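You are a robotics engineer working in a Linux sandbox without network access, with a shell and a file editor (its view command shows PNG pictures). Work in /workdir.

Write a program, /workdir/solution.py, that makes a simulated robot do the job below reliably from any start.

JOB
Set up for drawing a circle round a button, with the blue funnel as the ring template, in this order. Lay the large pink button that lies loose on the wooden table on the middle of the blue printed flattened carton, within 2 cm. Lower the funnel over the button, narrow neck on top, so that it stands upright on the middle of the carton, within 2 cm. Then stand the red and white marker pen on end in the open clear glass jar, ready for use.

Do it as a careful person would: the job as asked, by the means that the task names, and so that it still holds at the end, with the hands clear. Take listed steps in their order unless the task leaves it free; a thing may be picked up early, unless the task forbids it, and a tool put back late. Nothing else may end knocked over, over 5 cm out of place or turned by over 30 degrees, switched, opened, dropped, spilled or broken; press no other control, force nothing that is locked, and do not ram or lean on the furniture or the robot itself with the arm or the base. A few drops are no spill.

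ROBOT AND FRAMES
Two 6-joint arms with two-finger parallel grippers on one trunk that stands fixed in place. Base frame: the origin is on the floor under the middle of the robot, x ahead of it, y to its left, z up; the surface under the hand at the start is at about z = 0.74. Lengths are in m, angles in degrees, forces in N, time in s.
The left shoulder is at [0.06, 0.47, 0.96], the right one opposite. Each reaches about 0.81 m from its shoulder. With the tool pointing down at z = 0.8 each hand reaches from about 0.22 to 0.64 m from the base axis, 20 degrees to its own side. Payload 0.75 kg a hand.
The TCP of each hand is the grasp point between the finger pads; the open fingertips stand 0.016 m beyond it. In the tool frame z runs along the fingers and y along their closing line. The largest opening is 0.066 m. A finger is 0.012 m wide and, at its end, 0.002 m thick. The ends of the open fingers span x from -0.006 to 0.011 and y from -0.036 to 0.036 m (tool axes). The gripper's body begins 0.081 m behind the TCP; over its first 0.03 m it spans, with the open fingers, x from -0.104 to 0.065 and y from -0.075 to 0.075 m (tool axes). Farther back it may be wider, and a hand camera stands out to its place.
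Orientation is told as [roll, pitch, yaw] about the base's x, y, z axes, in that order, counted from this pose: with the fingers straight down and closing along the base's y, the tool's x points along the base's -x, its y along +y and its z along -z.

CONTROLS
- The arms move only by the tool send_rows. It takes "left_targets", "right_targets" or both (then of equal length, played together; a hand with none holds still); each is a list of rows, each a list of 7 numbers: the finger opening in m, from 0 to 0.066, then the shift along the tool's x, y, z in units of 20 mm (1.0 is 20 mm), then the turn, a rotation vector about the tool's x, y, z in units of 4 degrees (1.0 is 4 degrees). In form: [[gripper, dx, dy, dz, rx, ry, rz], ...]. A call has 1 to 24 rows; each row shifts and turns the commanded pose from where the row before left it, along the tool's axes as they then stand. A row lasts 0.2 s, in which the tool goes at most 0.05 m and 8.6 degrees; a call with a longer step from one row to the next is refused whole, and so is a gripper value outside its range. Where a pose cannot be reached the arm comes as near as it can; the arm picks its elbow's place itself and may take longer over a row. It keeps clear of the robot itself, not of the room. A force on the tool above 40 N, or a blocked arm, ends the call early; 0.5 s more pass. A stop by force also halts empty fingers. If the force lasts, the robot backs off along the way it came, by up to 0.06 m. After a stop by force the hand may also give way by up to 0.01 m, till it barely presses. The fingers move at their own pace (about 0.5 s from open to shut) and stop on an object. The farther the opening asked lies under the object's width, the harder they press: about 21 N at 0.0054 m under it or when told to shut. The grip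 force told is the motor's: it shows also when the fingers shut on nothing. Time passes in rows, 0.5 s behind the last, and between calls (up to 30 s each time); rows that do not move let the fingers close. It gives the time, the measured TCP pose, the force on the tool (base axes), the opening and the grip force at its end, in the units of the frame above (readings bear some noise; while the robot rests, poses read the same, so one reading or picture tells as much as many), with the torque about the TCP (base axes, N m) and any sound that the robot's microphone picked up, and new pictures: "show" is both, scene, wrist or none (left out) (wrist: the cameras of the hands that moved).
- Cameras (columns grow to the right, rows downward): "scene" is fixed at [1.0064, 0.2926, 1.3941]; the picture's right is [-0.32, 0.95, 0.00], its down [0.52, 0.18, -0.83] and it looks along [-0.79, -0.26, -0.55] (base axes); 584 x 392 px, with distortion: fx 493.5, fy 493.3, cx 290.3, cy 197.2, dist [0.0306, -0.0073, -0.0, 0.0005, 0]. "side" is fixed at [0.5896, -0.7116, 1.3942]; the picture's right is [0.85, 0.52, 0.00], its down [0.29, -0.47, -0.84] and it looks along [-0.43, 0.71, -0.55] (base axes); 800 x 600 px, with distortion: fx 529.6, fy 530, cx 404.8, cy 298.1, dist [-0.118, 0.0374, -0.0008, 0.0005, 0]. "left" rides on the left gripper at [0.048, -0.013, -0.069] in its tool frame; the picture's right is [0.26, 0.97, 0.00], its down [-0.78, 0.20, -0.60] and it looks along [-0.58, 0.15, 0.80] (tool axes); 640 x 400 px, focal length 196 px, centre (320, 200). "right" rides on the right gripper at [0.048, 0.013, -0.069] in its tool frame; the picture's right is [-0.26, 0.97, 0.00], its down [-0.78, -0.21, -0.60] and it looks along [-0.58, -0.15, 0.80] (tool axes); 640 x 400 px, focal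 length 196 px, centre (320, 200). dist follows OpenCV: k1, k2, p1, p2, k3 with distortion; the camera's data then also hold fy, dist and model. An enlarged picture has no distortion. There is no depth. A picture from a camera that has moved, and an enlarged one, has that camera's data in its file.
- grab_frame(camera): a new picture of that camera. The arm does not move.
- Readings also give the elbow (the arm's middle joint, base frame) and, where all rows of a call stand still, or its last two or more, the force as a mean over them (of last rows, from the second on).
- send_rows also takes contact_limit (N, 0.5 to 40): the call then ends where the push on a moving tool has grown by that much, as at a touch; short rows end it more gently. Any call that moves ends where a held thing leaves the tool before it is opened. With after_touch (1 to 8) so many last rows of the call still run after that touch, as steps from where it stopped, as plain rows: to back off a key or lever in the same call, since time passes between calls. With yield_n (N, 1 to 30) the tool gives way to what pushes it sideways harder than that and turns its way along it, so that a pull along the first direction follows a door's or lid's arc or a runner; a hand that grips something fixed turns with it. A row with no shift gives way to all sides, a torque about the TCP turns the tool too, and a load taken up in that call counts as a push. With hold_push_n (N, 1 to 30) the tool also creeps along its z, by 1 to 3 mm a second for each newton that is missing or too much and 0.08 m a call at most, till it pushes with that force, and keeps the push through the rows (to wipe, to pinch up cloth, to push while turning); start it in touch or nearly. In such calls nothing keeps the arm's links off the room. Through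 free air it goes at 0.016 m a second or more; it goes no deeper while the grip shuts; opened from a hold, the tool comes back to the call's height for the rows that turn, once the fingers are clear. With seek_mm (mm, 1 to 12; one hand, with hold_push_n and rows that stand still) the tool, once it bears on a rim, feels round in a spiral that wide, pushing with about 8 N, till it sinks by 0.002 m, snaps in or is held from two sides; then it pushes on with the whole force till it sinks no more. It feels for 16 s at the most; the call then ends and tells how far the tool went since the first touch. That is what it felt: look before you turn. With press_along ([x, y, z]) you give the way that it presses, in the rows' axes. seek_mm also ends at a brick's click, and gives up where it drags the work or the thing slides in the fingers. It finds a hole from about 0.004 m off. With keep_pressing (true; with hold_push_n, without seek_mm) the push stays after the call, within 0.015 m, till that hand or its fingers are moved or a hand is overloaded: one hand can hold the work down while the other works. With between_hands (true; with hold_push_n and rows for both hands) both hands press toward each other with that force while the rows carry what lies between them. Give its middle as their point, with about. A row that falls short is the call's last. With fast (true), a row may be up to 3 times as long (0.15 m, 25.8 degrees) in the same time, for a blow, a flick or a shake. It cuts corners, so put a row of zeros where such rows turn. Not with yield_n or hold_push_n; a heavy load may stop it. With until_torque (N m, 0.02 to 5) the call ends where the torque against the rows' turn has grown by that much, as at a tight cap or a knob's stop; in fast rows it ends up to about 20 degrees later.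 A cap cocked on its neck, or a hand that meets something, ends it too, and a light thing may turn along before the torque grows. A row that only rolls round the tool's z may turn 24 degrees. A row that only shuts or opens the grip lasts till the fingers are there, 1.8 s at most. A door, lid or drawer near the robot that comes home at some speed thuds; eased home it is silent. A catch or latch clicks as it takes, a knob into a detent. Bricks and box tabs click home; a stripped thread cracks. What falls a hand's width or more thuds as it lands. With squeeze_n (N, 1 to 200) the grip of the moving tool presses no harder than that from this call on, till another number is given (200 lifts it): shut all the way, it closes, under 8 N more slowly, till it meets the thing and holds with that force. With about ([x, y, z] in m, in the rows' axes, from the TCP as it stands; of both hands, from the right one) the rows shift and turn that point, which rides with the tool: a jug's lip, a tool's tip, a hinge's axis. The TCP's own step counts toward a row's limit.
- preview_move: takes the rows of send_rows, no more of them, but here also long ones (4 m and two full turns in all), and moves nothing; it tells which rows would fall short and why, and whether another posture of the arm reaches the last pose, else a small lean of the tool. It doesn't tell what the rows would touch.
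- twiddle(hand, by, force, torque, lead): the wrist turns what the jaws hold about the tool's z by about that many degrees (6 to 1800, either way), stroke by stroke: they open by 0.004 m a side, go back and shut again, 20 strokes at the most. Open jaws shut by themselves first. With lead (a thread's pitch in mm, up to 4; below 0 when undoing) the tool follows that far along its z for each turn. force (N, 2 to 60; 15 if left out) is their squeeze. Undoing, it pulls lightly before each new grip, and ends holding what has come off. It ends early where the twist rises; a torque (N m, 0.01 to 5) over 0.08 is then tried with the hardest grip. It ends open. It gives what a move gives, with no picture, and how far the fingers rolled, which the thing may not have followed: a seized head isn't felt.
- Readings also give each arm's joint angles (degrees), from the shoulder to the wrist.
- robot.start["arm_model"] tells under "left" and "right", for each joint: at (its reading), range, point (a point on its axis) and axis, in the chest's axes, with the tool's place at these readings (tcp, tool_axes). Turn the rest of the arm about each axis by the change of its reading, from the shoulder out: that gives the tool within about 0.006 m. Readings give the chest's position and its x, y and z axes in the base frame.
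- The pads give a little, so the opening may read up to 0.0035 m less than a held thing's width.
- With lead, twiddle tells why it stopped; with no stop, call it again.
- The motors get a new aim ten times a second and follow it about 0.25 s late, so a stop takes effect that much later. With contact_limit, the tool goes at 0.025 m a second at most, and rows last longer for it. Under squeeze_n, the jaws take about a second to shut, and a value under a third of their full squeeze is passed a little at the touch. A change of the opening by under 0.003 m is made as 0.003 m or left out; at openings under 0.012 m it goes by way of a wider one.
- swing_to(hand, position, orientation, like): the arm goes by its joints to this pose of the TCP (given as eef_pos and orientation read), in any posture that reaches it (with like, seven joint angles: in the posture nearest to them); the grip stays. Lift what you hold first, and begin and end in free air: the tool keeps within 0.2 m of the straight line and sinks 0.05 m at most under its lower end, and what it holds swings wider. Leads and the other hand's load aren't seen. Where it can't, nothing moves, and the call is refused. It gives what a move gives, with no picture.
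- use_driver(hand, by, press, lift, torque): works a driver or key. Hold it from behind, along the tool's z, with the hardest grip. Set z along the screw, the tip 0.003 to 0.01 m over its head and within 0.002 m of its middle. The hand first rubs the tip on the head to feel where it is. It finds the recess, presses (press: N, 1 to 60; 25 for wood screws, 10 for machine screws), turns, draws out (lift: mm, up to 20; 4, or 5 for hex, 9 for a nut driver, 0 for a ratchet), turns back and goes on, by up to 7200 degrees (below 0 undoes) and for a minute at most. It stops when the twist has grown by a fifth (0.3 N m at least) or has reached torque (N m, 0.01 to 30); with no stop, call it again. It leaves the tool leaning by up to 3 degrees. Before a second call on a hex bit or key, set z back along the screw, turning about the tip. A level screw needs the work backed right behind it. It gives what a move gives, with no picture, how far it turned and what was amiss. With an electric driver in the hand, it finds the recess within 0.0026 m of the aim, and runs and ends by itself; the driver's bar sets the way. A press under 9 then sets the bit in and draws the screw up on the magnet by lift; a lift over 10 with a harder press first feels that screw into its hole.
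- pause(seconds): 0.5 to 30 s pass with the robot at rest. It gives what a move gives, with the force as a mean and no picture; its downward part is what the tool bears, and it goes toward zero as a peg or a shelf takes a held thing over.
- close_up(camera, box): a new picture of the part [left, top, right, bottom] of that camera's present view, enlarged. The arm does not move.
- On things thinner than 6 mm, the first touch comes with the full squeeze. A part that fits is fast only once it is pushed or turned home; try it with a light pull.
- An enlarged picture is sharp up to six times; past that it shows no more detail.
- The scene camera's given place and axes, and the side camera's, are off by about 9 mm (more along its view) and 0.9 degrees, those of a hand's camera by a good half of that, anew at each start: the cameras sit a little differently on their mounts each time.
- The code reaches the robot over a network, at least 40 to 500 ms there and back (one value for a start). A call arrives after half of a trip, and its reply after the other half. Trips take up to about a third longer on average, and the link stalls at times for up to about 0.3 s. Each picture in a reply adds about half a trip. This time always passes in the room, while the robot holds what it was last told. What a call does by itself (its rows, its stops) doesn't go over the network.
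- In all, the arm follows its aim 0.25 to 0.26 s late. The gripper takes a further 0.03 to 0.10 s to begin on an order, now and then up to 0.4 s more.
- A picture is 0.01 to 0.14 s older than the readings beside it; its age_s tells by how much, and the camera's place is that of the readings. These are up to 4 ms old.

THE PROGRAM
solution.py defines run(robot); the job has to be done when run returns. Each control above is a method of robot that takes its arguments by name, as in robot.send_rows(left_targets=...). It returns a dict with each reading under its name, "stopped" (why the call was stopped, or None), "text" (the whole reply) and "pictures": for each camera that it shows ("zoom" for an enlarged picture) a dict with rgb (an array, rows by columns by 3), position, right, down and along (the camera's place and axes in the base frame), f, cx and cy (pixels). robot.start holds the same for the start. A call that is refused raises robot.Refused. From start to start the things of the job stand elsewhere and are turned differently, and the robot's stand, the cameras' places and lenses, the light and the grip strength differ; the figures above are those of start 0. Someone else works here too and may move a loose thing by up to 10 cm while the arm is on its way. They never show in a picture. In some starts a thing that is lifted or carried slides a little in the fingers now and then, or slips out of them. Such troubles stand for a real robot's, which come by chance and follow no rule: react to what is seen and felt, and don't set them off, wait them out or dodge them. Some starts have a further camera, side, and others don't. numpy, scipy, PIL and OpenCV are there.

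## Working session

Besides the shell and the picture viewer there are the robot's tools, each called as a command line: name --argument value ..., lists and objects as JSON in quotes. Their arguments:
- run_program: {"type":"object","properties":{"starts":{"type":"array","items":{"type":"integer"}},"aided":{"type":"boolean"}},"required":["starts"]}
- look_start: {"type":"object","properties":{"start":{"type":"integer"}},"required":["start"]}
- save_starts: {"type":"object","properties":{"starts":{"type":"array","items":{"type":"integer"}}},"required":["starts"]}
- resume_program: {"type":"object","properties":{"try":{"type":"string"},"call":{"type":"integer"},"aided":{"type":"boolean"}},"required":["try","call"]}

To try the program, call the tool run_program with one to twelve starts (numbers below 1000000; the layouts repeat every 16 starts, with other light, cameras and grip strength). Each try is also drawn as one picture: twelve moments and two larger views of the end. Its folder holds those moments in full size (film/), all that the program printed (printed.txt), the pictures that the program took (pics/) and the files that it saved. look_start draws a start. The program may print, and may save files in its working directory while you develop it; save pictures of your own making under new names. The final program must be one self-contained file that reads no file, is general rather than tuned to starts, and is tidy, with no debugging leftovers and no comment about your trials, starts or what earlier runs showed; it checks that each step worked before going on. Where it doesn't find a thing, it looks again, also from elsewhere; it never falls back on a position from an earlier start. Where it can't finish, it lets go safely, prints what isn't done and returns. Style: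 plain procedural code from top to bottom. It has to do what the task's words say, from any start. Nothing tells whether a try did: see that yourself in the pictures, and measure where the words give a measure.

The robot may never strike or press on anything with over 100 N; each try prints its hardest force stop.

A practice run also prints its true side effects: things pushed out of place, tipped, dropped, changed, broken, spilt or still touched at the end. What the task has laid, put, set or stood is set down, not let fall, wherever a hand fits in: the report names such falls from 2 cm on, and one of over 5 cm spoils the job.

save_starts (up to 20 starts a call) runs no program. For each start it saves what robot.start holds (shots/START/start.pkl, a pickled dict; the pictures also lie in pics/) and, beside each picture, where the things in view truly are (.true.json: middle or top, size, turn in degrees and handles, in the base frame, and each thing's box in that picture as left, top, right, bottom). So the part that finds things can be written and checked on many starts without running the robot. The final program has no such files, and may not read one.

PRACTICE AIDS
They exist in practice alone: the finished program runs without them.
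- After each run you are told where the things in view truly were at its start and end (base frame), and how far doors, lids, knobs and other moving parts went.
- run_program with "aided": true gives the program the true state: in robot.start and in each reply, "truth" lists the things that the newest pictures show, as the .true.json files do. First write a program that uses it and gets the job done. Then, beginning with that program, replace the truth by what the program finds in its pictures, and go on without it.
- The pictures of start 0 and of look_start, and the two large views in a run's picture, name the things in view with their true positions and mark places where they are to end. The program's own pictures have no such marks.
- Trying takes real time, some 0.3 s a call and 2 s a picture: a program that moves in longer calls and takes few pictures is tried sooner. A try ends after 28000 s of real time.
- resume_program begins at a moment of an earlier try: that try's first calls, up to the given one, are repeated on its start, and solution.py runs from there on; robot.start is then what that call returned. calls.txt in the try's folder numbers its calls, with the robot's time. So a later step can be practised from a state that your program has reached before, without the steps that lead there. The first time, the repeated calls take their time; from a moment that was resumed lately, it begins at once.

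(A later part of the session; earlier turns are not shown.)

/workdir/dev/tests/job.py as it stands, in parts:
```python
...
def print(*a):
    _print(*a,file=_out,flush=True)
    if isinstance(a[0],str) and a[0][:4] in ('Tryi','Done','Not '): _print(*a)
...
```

run_program --starts '[3016,3020,3017,1007,1012,1018,1066,1015,1078,1042,1026,1045]'

```text
start 3016: the program ran to its end; ended at 423 s after 262 calls; force stops 0; side effects: none; picture: runs/030_start3016/film.png
truly, at the start (base frame, m): large button middle [0.584, -0.059, 0.742], turned 27.0 degrees; blue flattened carton middle [0.355, 0.089, 0.742], turned -147.0 degrees; wide funnel middle [0.297, -0.169, 0.777], turned 102.0 degrees; marker pen middle [0.307, 0.459, 0.749], turned -51.0 degrees; glass storage jar middle [0.484, 0.284, 0.806], turned -102.0 degrees
truly, at the end (base frame, m): large button middle [0.357, 0.088, 0.745], turned 52.0 degrees; blue flattened carton middle [0.355, 0.089, 0.742], turned -147.0 degrees; wide funnel middle [0.356, 0.09, 0.781], turned 53.0 degrees; marker pen middle [0.495, 0.291, 0.812], turned 40.0 degrees; glass storage jar middle [0.484, 0.284, 0.806], turned -102.0 degrees
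Done.

start 3020: the program ran to its end; ended at 588 s after 320 calls; force stops 0; side effects: none; picture: runs/030_start3020/film.png
truly, at the start (base frame, m): large button middle [0.606, -0.146, 0.742], turned 58.0 degrees; blue flattened carton middle [0.317, 0.136, 0.742], turned -1.0 degrees; wide funnel middle [0.451, -0.281, 0.777], turned 8.0 degrees; marker pen middle [0.371, 0.31, 0.749], turned -70.0 degrees; glass storage jar middle [0.539, 0.373, 0.806], turned 40.0 degrees; bag of safety pins middle [0.606, 0.205, 0.747], turned 90.0 degrees
truly, at the end (base frame, m): large button middle [0.316, 0.135, 0.745], turned 97.0 degrees; blue flattened carton middle [0.317, 0.135, 0.742], turned 0.0 degrees; wide funnel middle [0.317, 0.134, 0.781], turned 73.0 degrees; marker pen middle [0.547, 0.365, 0.812], turned -78.0 degrees; glass storage jar middle [0.539, 0.373, 0.806], turned 40.0 degrees
Trying again: stopped in row 8 (right hand): the held thing left the tool; the commanded pose is now the measured one
Trying again: stopped in row 5 (left hand): the held thing left the tool; the commanded pose is now the measured one
Done.

start 3017: the program ran to its end; ended at 449 s after 215 calls; force stops 0; side effects: none; picture: runs/030_start3017/film.png
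truly, at the start (base frame, m): large button middle [0.579, -0.198, 0.742], turned -4.0 degrees; blue flattened carton middle [0.394, -0.043, 0.742], turned -169.0 degrees; wide funnel middle [0.422, -0.323, 0.777], turned 69.0 degrees; marker pen middle [0.365, 0.208, 0.749], turned 0.0 degrees; glass storage jar middle [0.396, 0.283, 0.806], turned -162.0 degrees
truly, at the end (base frame, m): large button middle [0.391, -0.047, 0.745], turned 16.0 degrees; blue flattened carton middle [0.394, -0.043, 0.742], turned -169.0 degrees; wide funnel middle [0.395, -0.045, 0.781], turned 94.0 degrees; marker pen middle [0.403, 0.297, 0.811], turned 70.0 degrees; glass storage jar middle [0.396, 0.283, 0.806], turned -162.0 degrees
Done.

start 1007: the program ran to its end; ended at 348 s after 212 calls; force stops 0; side effects: none; picture: runs/030_start1007/film.png
truly, at the start (base frame, m): large button middle [0.577, -0.097, 0.742], turned 139.0 degrees; blue flattened carton middle [0.391, 0.003, 0.742], turned -30.0 degrees; wide funnel middle [0.338, -0.236, 0.777], turned -169.0 degrees; marker pen middle [0.395, 0.361, 0.749], turned -108.0 degrees; glass storage jar middle [0.517, 0.238, 0.806], turned 165.0 degrees
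truly, at the end (base frame, m): large button middle [0.39, 0.001, 0.745], turned 158.0 degrees; blue flattened carton middle [0.391, 0.003, 0.742], turned -30.0 degrees; wide funnel middle [0.392, 0.005, 0.781], turned -154.0 degrees; marker pen middle [0.529, 0.243, 0.811], turned 25.0 degrees; glass storage jar middle [0.517, 0.238, 0.806], turned 165.0 degrees
Done.

start 1012: the program ran to its end; ended at 499 s after 333 calls; force stops 0; side effects: none; picture: runs/030_start1012/film.png
truly, at the start (base frame, m): large button middle [0.537, -0.011, 0.742], turned 56.0 degrees; blue flattened carton middle [0.336, 0.115, 0.742], turned -105.0 degrees; wide funnel middle [0.294, -0.25, 0.777], turned -67.0 degrees; marker pen middle [0.295, 0.44, 0.749], turned 2.0 degrees; glass storage jar middle [0.509, 0.39, 0.806], turned 7.0 degrees; bag of safety pins middle [0.606, 0.255, 0.747], turned 90.0 degrees
truly, at the end (base frame, m): large button middle [0.335, 0.111, 0.745], turned 81.0 degrees; blue flattened carton middle [0.336, 0.114, 0.742], turned -105.0 degrees; wide funnel middle [0.336, 0.111, 0.781], turned 43.0 degrees; marker pen middle [0.509, 0.382, 0.812], turned -19.0 degrees; glass storage jar middle [0.509, 0.39, 0.806], turned 7.0 degrees
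Trying again: stopped in row 6 (left hand): the held thing left the tool; the commanded pose is now the measured one
Done.

start 1018: the program ran to its end; ended at 447 s after 269 calls; force stops 0; side effects: none; picture: runs/030_start1018/film.png
truly, at the start (base frame, m): large button middle [0.547, -0.152, 0.742], turned -159.0 degrees; blue flattened carton middle [0.33, 0.059, 0.742], turned 170.0 degrees; wide funnel middle [0.342, -0.23, 0.777], turned -126.0 degrees; marker pen middle [0.266, 0.403, 0.749], turned 155.0 degrees; glass storage jar middle [0.425, 0.324, 0.806], turned 65.0 degrees; bag of safety pins middle [0.606, 0.155, 0.747], turned 90.0 degrees; bag of white labels middle [0.629, 0.162, 0.751], turned 90.0 degrees
truly, at the end (base frame, m): large button middle [0.33, 0.06, 0.745], turned -128.0 degrees; blue flattened carton middle [0.33, 0.059, 0.742], turned 170.0 degrees; wide funnel middle [0.331, 0.061, 0.781], turned -101.0 degrees; marker pen middle [0.426, 0.317, 0.812], turned -66.0 degrees; glass storage jar middle [0.425, 0.324, 0.806], turned 65.0 degrees
Done.

start 1066: the program ran to its end; ended at 473 s after 266 calls; force stops 0; side effects: none; picture: runs/030_start1066/film.png
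truly, at the start (base frame, m): large button middle [0.547, -0.152, 0.742], turned -159.0 degrees; blue flattened carton middle [0.33, 0.059, 0.742], turned 171.0 degrees; wide funnel middle [0.342, -0.23, 0.777], turned -126.0 degrees; marker pen middle [0.266, 0.403, 0.749], turned 155.0 degrees; glass storage jar middle [0.425, 0.324, 0.806], turned 65.0 degrees; bag of safety pins middle [0.606, 0.156, 0.747], turned 90.0 degrees; bag of white labels middle [0.629, 0.163, 0.751], turned 90.0 degrees; bag of olive buttons middle [0.682, 0.222, 0.747], turned 90.0 degrees
truly, at the end (base frame, m): large button middle [0.33, 0.06, 0.745], turned -117.0 degrees; blue flattened carton middle [0.329, 0.057, 0.742], turned 171.0 degrees; wide funnel middle [0.33, 0.059, 0.781], turned -99.0 degrees; marker pen middle [0.428, 0.311, 0.811], turned -58.0 degrees; glass storage jar middle [0.425, 0.324, 0.806], turned 65.0 degrees
Done.

start 1015: the program ran to its end; ended at 378 s after 227 calls; force stops 0; side effects: none; picture: runs/030_start1015/film.png
truly, at the start (base frame, m): large button middle [0.588, -0.109, 0.742], turned -151.0 degrees; blue flattened carton middle [0.401, 0.04, 0.742], turned -104.0 degrees; wide funnel middle [0.41, -0.249, 0.777], turned 23.0 degrees; marker pen middle [0.313, 0.282, 0.749], turned 25.0 degrees; glass storage jar middle [0.526, 0.291, 0.806], turned -83.0 degrees; bag of safety pins middle [0.606, 0.156, 0.747], turned 90.0 degrees; bag of white labels middle [0.629, 0.163, 0.751], turned 90.0 degrees
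truly, at the end (base frame, m): large button middle [0.4, 0.041, 0.745], turned -131.0 degrees; blue flattened carton middle [0.401, 0.04, 0.742], turned -104.0 degrees; wide funnel middle [0.404, 0.043, 0.781], turned 42.0 degrees; marker pen middle [0.533, 0.283, 0.812], turned -71.0 degrees; glass storage jar middle [0.526, 0.291, 0.806], turned -83.0 degrees
Done.

start 1078: the program ran to its end; ended at 649 s after 328 calls; force stops 0; side effects: none; picture: runs/030_start1078/film.png
truly, at the start (base frame, m): large button middle [0.585, -0.118, 0.742], turned 86.0 degrees; blue flattened carton middle [0.309, -0.008, 0.742], turned -118.0 degrees; wide funnel middle [0.341, -0.304, 0.777], turned -167.0 degrees; marker pen middle [0.336, 0.231, 0.749], turned 164.0 degrees; glass storage jar middle [0.472, 0.328, 0.806], turned -37.0 degrees; bag of safety pins middle [0.606, 0.205, 0.747], turned 90.0 degrees; bag of white labels middle [0.629, 0.212, 0.751], turned 90.0 degrees
truly, at the end (base frame, m): large button middle [0.308, -0.01, 0.745], turned 116.0 degrees; blue flattened carton middle [0.309, -0.008, 0.742], turned -118.0 degrees; wide funnel middle [0.309, -0.008, 0.781], turned -165.0 degrees; marker pen middle [0.475, 0.344, 0.812], turned 63.0 degrees; glass storage jar middle [0.472, 0.328, 0.806], turned -37.0 degrees
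Trying again: stopped in row 9 (right hand): the held thing left the tool; the commanded pose is now the measured one
Trying again: stopped in row 4 (left hand): the held thing left the tool; the commanded pose is now the measured one
Done.

start 1042: the program ran to its end; ended at 584 s after 278 calls; force stops 0; side effects: none; picture: runs/030_start1042/film.png
truly, at the start (base frame, m): large button middle [0.606, -0.117, 0.742], turned -159.0 degrees; blue flattened carton middle [0.383, 0.033, 0.742], turned 174.0 degrees; wide funnel middle [0.313, -0.257, 0.777], turned -166.0 degrees; marker pen middle [0.329, 0.271, 0.749], turned 92.0 degrees; glass storage jar middle [0.499, 0.233, 0.806], turned 93.0 degrees; bag of safety pins middle [0.606, 0.155, 0.747], turned 90.0 degrees; bag of white labels middle [0.629, 0.162, 0.751], turned 90.0 degrees
truly, at the end (base frame, m): large button middle [0.387, 0.039, 0.745], turned -130.0 degrees; blue flattened carton middle [0.383, 0.033, 0.742], turned 174.0 degrees; wide funnel middle [0.383, 0.034, 0.781], turned -152.0 degrees; marker pen middle [0.501, 0.224, 0.811], turned -64.0 degrees; glass storage jar middle [0.499, 0.233, 0.806], turned 93.0 degrees
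Trying again: stopped in row 6 (right hand): the held thing left the tool; the commanded pose is now the measured one
Done.

start 1026: the program ran to its end; ended at 367 s after 218 calls; force stops 0; side effects: none; picture: runs/030_start1026/film.png
truly, at the start (base frame, m): large button middle [0.606, -0.117, 0.742], turned -159.0 degrees; blue flattened carton middle [0.383, 0.033, 0.742], turned 174.0 degrees; wide funnel middle [0.313, -0.257, 0.777], turned -166.0 degrees; marker pen middle [0.329, 0.271, 0.749], turned 92.0 degrees; glass storage jar middle [0.499, 0.233, 0.806], turned 93.0 degrees; bag of safety pins middle [0.606, 0.155, 0.747], turned 90.0 degrees; bag of white labels middle [0.629, 0.162, 0.751], turned 90.0 degrees
truly, at the end (base frame, m): large button middle [0.385, 0.033, 0.745], turned -140.0 degrees; blue flattened carton middle [0.383, 0.033, 0.742], turned 174.0 degrees; wide funnel middle [0.384, 0.033, 0.781], turned -151.0 degrees; marker pen middle [0.501, 0.229, 0.812], turned 174.0 degrees; glass storage jar middle [0.499, 0.233, 0.806], turned 93.0 degrees
Done.

start 1045: the program ran to its end; ended at 452 s after 290 calls; force stops 0; side effects: none; picture: runs/030_start1045/film.png
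truly, at the start (base frame, m): large button middle [0.609, -0.109, 0.742], turned -2.0 degrees; blue flattened carton middle [0.361, 0.104, 0.742], turned 171.0 degrees; wide funnel middle [0.451, -0.14, 0.777], turned -29.0 degrees; marker pen middle [0.344, 0.402, 0.749], turned -76.0 degrees; glass storage jar middle [0.489, 0.309, 0.806], turned 178.0 degrees; bag of safety pins middle [0.656, 0.205, 0.747], turned 90.0 degrees; bag of white labels middle [0.679, 0.212, 0.751], turned 90.0 degrees
truly, at the end (base frame, m): large button middle [0.362, 0.107, 0.745], turned 22.0 degrees; blue flattened carton middle [0.361, 0.103, 0.742], turned 171.0 degrees; wide funnel middle [0.359, 0.105, 0.781], turned 41.0 degrees; marker pen middle [0.496, 0.298, 0.812], turned -56.0 degrees; glass storage jar middle [0.489, 0.309, 0.806], turned 178.0 degrees
Trying again: stopped in row 9 (right hand): the held thing left the tool; the commanded pose is now the measured one
Done.
```

```bash
cd /workdir; cmp solution.py dev/final_027.py && echo same; wc -l solution.py; grep -n -E 'open\(|pickle|truth|DEV|import |print\(' solution.py | cut -c1-150; grep -n '#' solution.py | grep -v -- '------' | cut -c1-150; python3 - <<'E'
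import ast,re
t=open('/workdir/solution.py').read(); m=ast.parse(t)
names=[n.name for n in m.body if isinstance(n,(ast.FunctionDef,ast.ClassDef))]+[x.id for n in m.body if isinstance(n,ast.Assign) for x in ast.walk(n) if isinstance(x,ast.Name) and isinstance(x.ctx,ast.Store)]
print('unused:',[n for n in set(names) if len(re.findall(r'\b'+n+r'\b',t))<2])
E
```

```text
same
1226 solution.py
8:from contextlib import suppress
9:from itertools import product
10:from types import SimpleNamespace
12:import cv2
13:import numpy as np
14:from scipy.spatial.transform import Rotation
1208:    print("Not done: " + ("; ".join(text for text, done in steps.items() if not done) or "the last check") + ".")
1220:                print("Done." if "pen" in s.set_down else "Done, but the pen slipped into the jar.")
1225:            print(f"Trying again: {trouble}")
18:WORK_AREA = (0.15, 0.78, -0.52, 0.60)  # x from, x to, y from, y to
211:        # Overexposed wood turns yellow and keeps its grain only in the blue channel.
216:        # The pen's shady side takes on some of the wood's colour.
229:# Mounts and bases err by a turn and a shift, the joints' readings by an offset each.
361:# A thing's outline is a list of (colour, points, outward normals). Its coordinates run along
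362:# the thing's axis, across the line of sight, and towards the camera (upwards for the carton).
601:# Shapes are rows of x, y, z and a radius, in tool axes.
604:STAND_FRONT, STAND_TOP = 0.175, 0.83  # the plate that the arms stand on
741:CARRY = 0.035  # so that a thing that slips out does not fall far
745:EASY = 4.0  # the cost of a placing and a grasp with room to spare
746:# Heights of the lowest fingertip corner and of the contact over the thing's ground; widths as read when held.
771:    stretch = max(0, 52 - min(low[2], high[2]))  # in a straight arm, joint friction reads as a large force
unused: []
```

run_program --starts '[5009,5011,5012,5013,5014,5016,5018,5019,5020,5021,5022,5023]'

```text
start 5009: the program ran to its end; ended at 436 s after 273 calls; force stops 0; side effects: none; picture: runs/031_start5009/film.png
truly, at the start (base frame, m): large button middle [0.59, -0.127, 0.742], turned 8.0 degrees; blue flattened carton middle [0.321, 0.015, 0.742], turned 35.0 degrees; wide funnel middle [0.264, -0.257, 0.777], turned -43.0 degrees; marker pen middle [0.259, 0.238, 0.749], turned 117.0 degrees; glass storage jar middle [0.365, 0.242, 0.806], turned -21.0 degrees; bag of safety pins middle [0.556, 0.205, 0.747], turned 90.0 degrees; bag of white labels middle [0.579, 0.212, 0.751], turned 90.0 degrees; bag of black cord ends middle [0.615, 0.121, 0.747], turned 90.0 degrees
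truly, at the end (base frame, m): large button middle [0.322, 0.015, 0.745], turned 38.0 degrees; blue flattened carton middle [0.321, 0.015, 0.742], turned 34.0 degrees; wide funnel middle [0.323, 0.017, 0.781], turned -24.0 degrees; marker pen middle [0.365, 0.228, 0.812], turned -58.0 degrees; glass storage jar middle [0.365, 0.242, 0.806], turned -21.0 degrees
Done.

start 5011: the program ran to its end; ended at 426 s after 279 calls; force stops 0; side effects: none; picture: runs/031_start5011/film.png
truly, at the start (base frame, m): large button middle [0.644, -0.219, 0.742], turned 20.0 degrees; blue flattened carton middle [0.544, -0.028, 0.742], turned 13.0 degrees; wide funnel middle [0.534, -0.333, 0.777], turned 137.0 degrees; marker pen middle [0.487, 0.187, 0.749], turned -66.0 degrees; glass storage jar middle [0.477, 0.324, 0.806], turned -15.0 degrees
truly, at the end (base frame, m): large button middle [0.544, -0.028, 0.745], turned 44.0 degrees; blue flattened carton middle [0.543, -0.029, 0.742], turned 13.0 degrees; wide funnel middle [0.541, -0.028, 0.781], turned -153.0 degrees; marker pen middle [0.469, 0.312, 0.812], turned -118.0 degrees; glass storage jar middle [0.477, 0.324, 0.806], turned -15.0 degrees
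Done.

start 5012: the program ran to its end; ended at 409 s after 276 calls; force stops 0; side effects: none; picture: runs/031_start5012/film.png
truly, at the start (base frame, m): large button middle [0.537, -0.011, 0.742], turned 56.0 degrees; blue flattened carton middle [0.336, 0.115, 0.742], turned -105.0 degrees; wide funnel middle [0.294, -0.25, 0.777], turned -67.0 degrees; marker pen middle [0.295, 0.44, 0.749], turned 2.0 degrees; glass storage jar middle [0.509, 0.39, 0.806], turned 7.0 degrees; bag of safety pins middle [0.606, 0.255, 0.747], turned 90.0 degrees; bag of white labels middle [0.629, 0.262, 0.751], turned 90.0 degrees; bag of olive buttons middle [0.682, 0.321, 0.747], turned 90.0 degrees
truly, at the end (base frame, m): large button middle [0.334, 0.112, 0.745], turned 79.0 degrees; blue flattened carton middle [0.336, 0.115, 0.742], turned -105.0 degrees; wide funnel middle [0.337, 0.116, 0.781], turned -107.0 degrees; marker pen middle [0.508, 0.375, 0.812], turned -50.0 degrees; glass storage jar middle [0.509, 0.39, 0.806], turned 7.0 degrees
Done.

start 5013: the program ran to its end; ended at 434 s after 219 calls; force stops 0; side effects: none; picture: runs/031_start5013/film.png
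truly, at the start (base frame, m): large button middle [0.609, -0.109, 0.742], turned -2.0 degrees; blue flattened carton middle [0.361, 0.104, 0.742], turned 171.0 degrees; wide funnel middle [0.451, -0.14, 0.777], turned -29.0 degrees; marker pen middle [0.344, 0.402, 0.749], turned -76.0 degrees; glass storage jar middle [0.489, 0.309, 0.806], turned 178.0 degrees
truly, at the end (base frame, m): large button middle [0.36, 0.104, 0.745], turned 19.0 degrees; blue flattened carton middle [0.36, 0.103, 0.742], turned 171.0 degrees; wide funnel middle [0.359, 0.106, 0.781], turned -15.0 degrees; marker pen middle [0.495, 0.298, 0.812], turned -33.0 degrees; glass storage jar middle [0.489, 0.309, 0.806], turned 178.0 degrees
Done.

start 5014: the program ran to its end; ended at 348 s after 230 calls; force stops 0; side effects: none; picture: runs/031_start5014/film.png
truly, at the start (base frame, m): large button middle [0.585, -0.118, 0.742], turned 86.0 degrees; blue flattened carton middle [0.309, -0.008, 0.742], turned -118.0 degrees; wide funnel middle [0.341, -0.304, 0.777], turned -167.0 degrees; marker pen middle [0.336, 0.231, 0.749], turned 164.0 degrees; glass storage jar middle [0.472, 0.328, 0.806], turned -37.0 degrees; bag of safety pins middle [0.606, 0.205, 0.747], turned 90.0 degrees; bag of white labels middle [0.629, 0.212, 0.751], turned 90.0 degrees
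truly, at the end (base frame, m): large button middle [0.308, -0.008, 0.745], turned 115.0 degrees; blue flattened carton middle [0.309, -0.008, 0.742], turned -118.0 degrees; wide funnel middle [0.31, -0.006, 0.781], turned -126.0 degrees; marker pen middle [0.473, 0.341, 0.812], turned 4.0 degrees; glass storage jar middle [0.472, 0.328, 0.806], turned -37.0 degrees
Done.

start 5016: the program ran to its end; ended at 390 s after 269 calls; force stops 0; side effects: none; picture: runs/031_start5016/film.png
truly, at the start (base frame, m): large button middle [0.584, -0.059, 0.742], turned 27.0 degrees; blue flattened carton middle [0.355, 0.089, 0.742], turned -147.0 degrees; wide funnel middle [0.297, -0.169, 0.777], turned 102.0 degrees; marker pen middle [0.307, 0.459, 0.749], turned -51.0 degrees; glass storage jar middle [0.484, 0.284, 0.806], turned -102.0 degrees
truly, at the end (base frame, m): large button middle [0.358, 0.091, 0.745], turned 51.0 degrees; blue flattened carton middle [0.355, 0.089, 0.742], turned -147.0 degrees; wide funnel middle [0.353, 0.087, 0.781], turned 63.0 degrees; marker pen middle [0.487, 0.268, 0.812], turned -27.0 degrees; glass storage jar middle [0.484, 0.284, 0.806], turned -102.0 degrees
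Done.

start 5018: the program ran to its end; ended at 471 s after 261 calls; force stops 0; side effects: none; picture: runs/031_start5018/film.png
truly, at the start (base frame, m): large button middle [0.547, -0.152, 0.742], turned -159.0 degrees; blue flattened carton middle [0.33, 0.059, 0.742], turned 171.0 degrees; wide funnel middle [0.342, -0.23, 0.777], turned -126.0 degrees; marker pen middle [0.266, 0.403, 0.749], turned 155.0 degrees; glass storage jar middle [0.425, 0.324, 0.806], turned 65.0 degrees; bag of safety pins middle [0.606, 0.156, 0.747], turned 90.0 degrees; bag of white labels middle [0.629, 0.163, 0.751], turned 90.0 degrees
truly, at the end (base frame, m): large button middle [0.331, 0.059, 0.745], turned -129.0 degrees; blue flattened carton middle [0.33, 0.059, 0.742], turned 171.0 degrees; wide funnel middle [0.331, 0.06, 0.781], turned -101.0 degrees; marker pen middle [0.427, 0.309, 0.812], turned -75.0 degrees; glass storage jar middle [0.425, 0.324, 0.806], turned 65.0 degrees
Done.

start 5019: the program ran to its end; ended at 397 s after 216 calls; force stops 0; side effects: none; picture: runs/031_start5019/film.png
truly, at the start (base frame, m): large button middle [0.561, -0.066, 0.742], turned -133.0 degrees; blue flattened carton middle [0.371, 0.09, 0.742], turned 18.0 degrees; wide funnel middle [0.423, -0.157, 0.777], turned -123.0 degrees; marker pen middle [0.374, 0.299, 0.749], turned 17.0 degrees; glass storage jar middle [0.533, 0.327, 0.806], turned -165.0 degrees
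truly, at the end (base frame, m): large button middle [0.372, 0.088, 0.745], turned -113.0 degrees; blue flattened carton middle [0.37, 0.088, 0.742], turned 18.0 degrees; wide funnel middle [0.37, 0.086, 0.781], turned -60.0 degrees; marker pen middle [0.54, 0.316, 0.811], turned -55.0 degrees; glass storage jar middle [0.533, 0.327, 0.806], turned -165.0 degrees
Done.

start 5020: the program ran to its end; ended at 430 s after 215 calls; force stops 0; side effects: none; picture: runs/031_start5020/film.png
truly, at the start (base frame, m): large button middle [0.606, -0.146, 0.742], turned 58.0 degrees; blue flattened carton middle [0.317, 0.136, 0.742], turned 0.0 degrees; wide funnel middle [0.451, -0.281, 0.777], turned 8.0 degrees; marker pen middle [0.371, 0.31, 0.749], turned -70.0 degrees; glass storage jar middle [0.539, 0.373, 0.806], turned 40.0 degrees
truly, at the end (base frame, m): large button middle [0.319, 0.137, 0.745], turned 96.0 degrees; blue flattened carton middle [0.317, 0.136, 0.742], turned 0.0 degrees; wide funnel middle [0.318, 0.136, 0.781], turned 92.0 degrees; marker pen middle [0.544, 0.37, 0.812], turned -60.0 degrees; glass storage jar middle [0.539, 0.373, 0.806], turned 40.0 degrees
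Done.

start 5021: the program ran to its end; ended at 636 s after 389 calls; force stops 0; side effects: none; picture: runs/031_start5021/film.png
truly, at the start (base frame, m): large button middle [0.576, -0.105, 0.742], turned 116.0 degrees; blue flattened carton middle [0.361, 0.077, 0.742], turned 33.0 degrees; wide funnel middle [0.422, -0.149, 0.777], turned -50.0 degrees; marker pen middle [0.348, 0.28, 0.749], turned 163.0 degrees; glass storage jar middle [0.525, 0.303, 0.806], turned 89.0 degrees
truly, at the end (base frame, m): large button middle [0.361, 0.077, 0.745], turned 141.0 degrees; blue flattened carton middle [0.36, 0.074, 0.742], turned 33.0 degrees; wide funnel middle [0.36, 0.076, 0.781], turned -38.0 degrees; marker pen middle [0.528, 0.297, 0.812], turned -115.0 degrees; glass storage jar middle [0.525, 0.303, 0.806], turned 89.0 degrees
Trying again: stopped in row 17 (left hand): the held thing left the tool; the commanded pose is now the measured one
Done.

start 5022: the program ran to its end; ended at 461 s after 263 calls; force stops 0; side effects: none; picture: runs/031_start5022/film.png
truly, at the start (base frame, m): large button middle [0.634, -0.147, 0.742], turned -172.0 degrees; blue flattened carton middle [0.457, -0.004, 0.742], turned -120.0 degrees; wide funnel middle [0.453, -0.264, 0.777], turned -62.0 degrees; marker pen middle [0.299, 0.264, 0.749], turned -9.0 degrees; glass storage jar middle [0.448, 0.292, 0.806], turned 121.0 degrees; bag of safety pins middle [0.606, 0.255, 0.747], turned 90.0 degrees
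truly, at the end (base frame, m): large button middle [0.455, -0.005, 0.745], turned -151.0 degrees; blue flattened carton middle [0.457, -0.004, 0.742], turned -120.0 degrees; wide funnel middle [0.457, -0.002, 0.781], turned -42.0 degrees; marker pen middle [0.449, 0.284, 0.812], turned -36.0 degrees; glass storage jar middle [0.448, 0.292, 0.806], turned 121.0 degrees
Done.

start 5023: the program ran to its end; ended at 346 s after 217 calls; force stops 0; side effects: none; picture: runs/031_start5023/film.png
truly, at the start (base frame, m): large button middle [0.577, -0.097, 0.742], turned 139.0 degrees; blue flattened carton middle [0.391, 0.003, 0.742], turned -30.0 degrees; wide funnel middle [0.338, -0.236, 0.777], turned -169.0 degrees; marker pen middle [0.395, 0.361, 0.749], turned -108.0 degrees; glass storage jar middle [0.517, 0.238, 0.806], turned 165.0 degrees
truly, at the end (base frame, m): large button middle [0.392, 0.003, 0.745], turned 149.0 degrees; blue flattened carton middle [0.391, 0.003, 0.742], turned -30.0 degrees; wide funnel middle [0.391, 0.003, 0.781], turned -149.0 degrees; marker pen middle [0.532, 0.24, 0.812], turned 29.0 degrees; glass storage jar middle [0.517, 0.238, 0.806], turned 165.0 degrees
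Done.
```

View /workdir/runs/031_start5021/film.png

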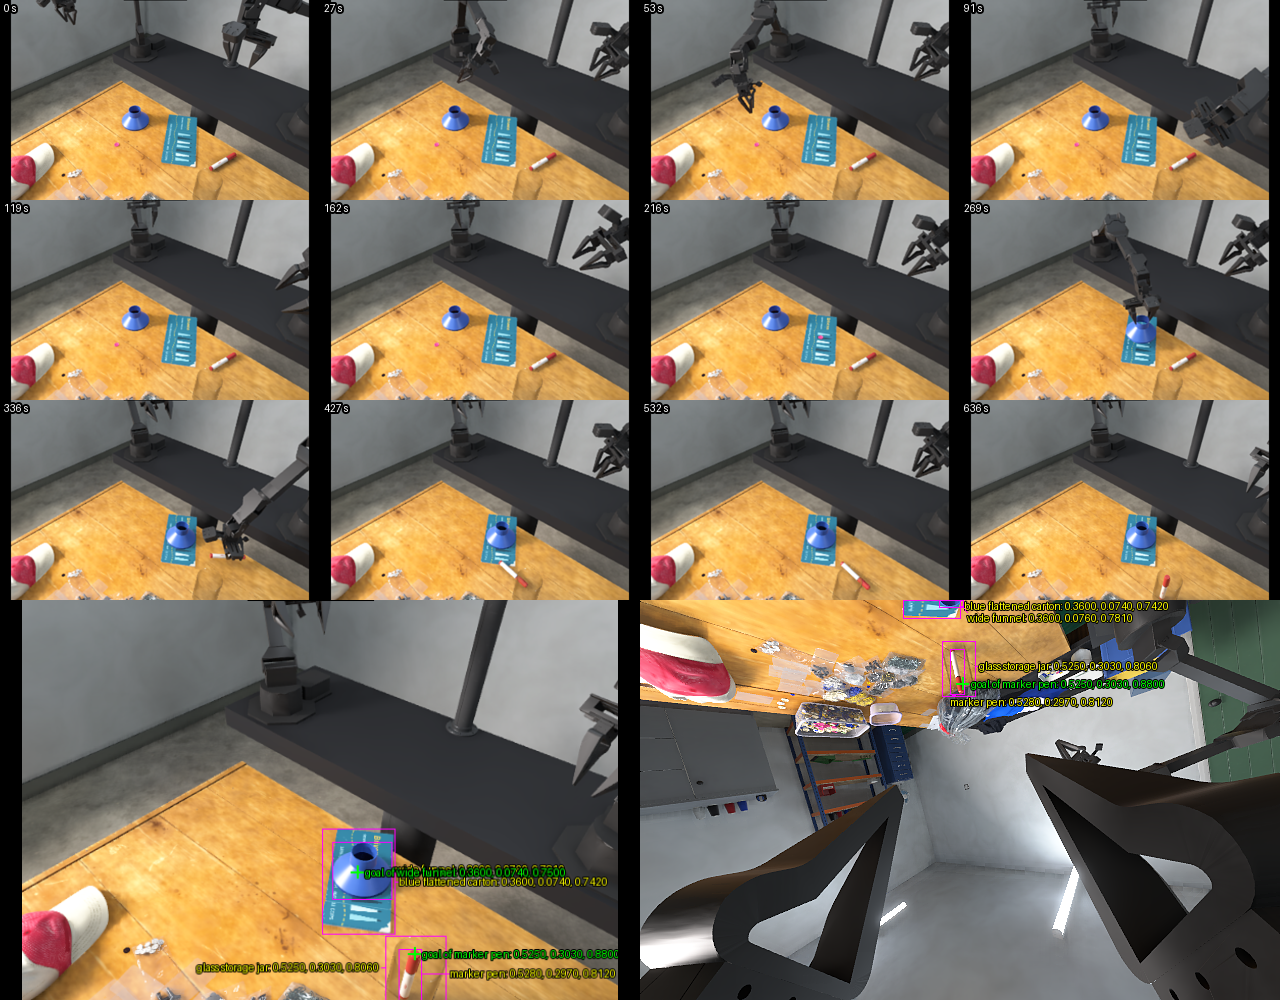

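```bash
cd /workdir; cmp solution.py runs/031_start5021/solution.py && echo "solution.py is the tested file"; for d in runs/027_* runs/030_* runs/031_*; do echo "$(grep -c 'left the tool' $d/printed.txt) $(tail -1 $d/printed.txt)"; done | sort | uniq -c
```

```text
solution.py is the tested file
     23 0 Done.
      5 1 Done.
      2 2 Done.
```

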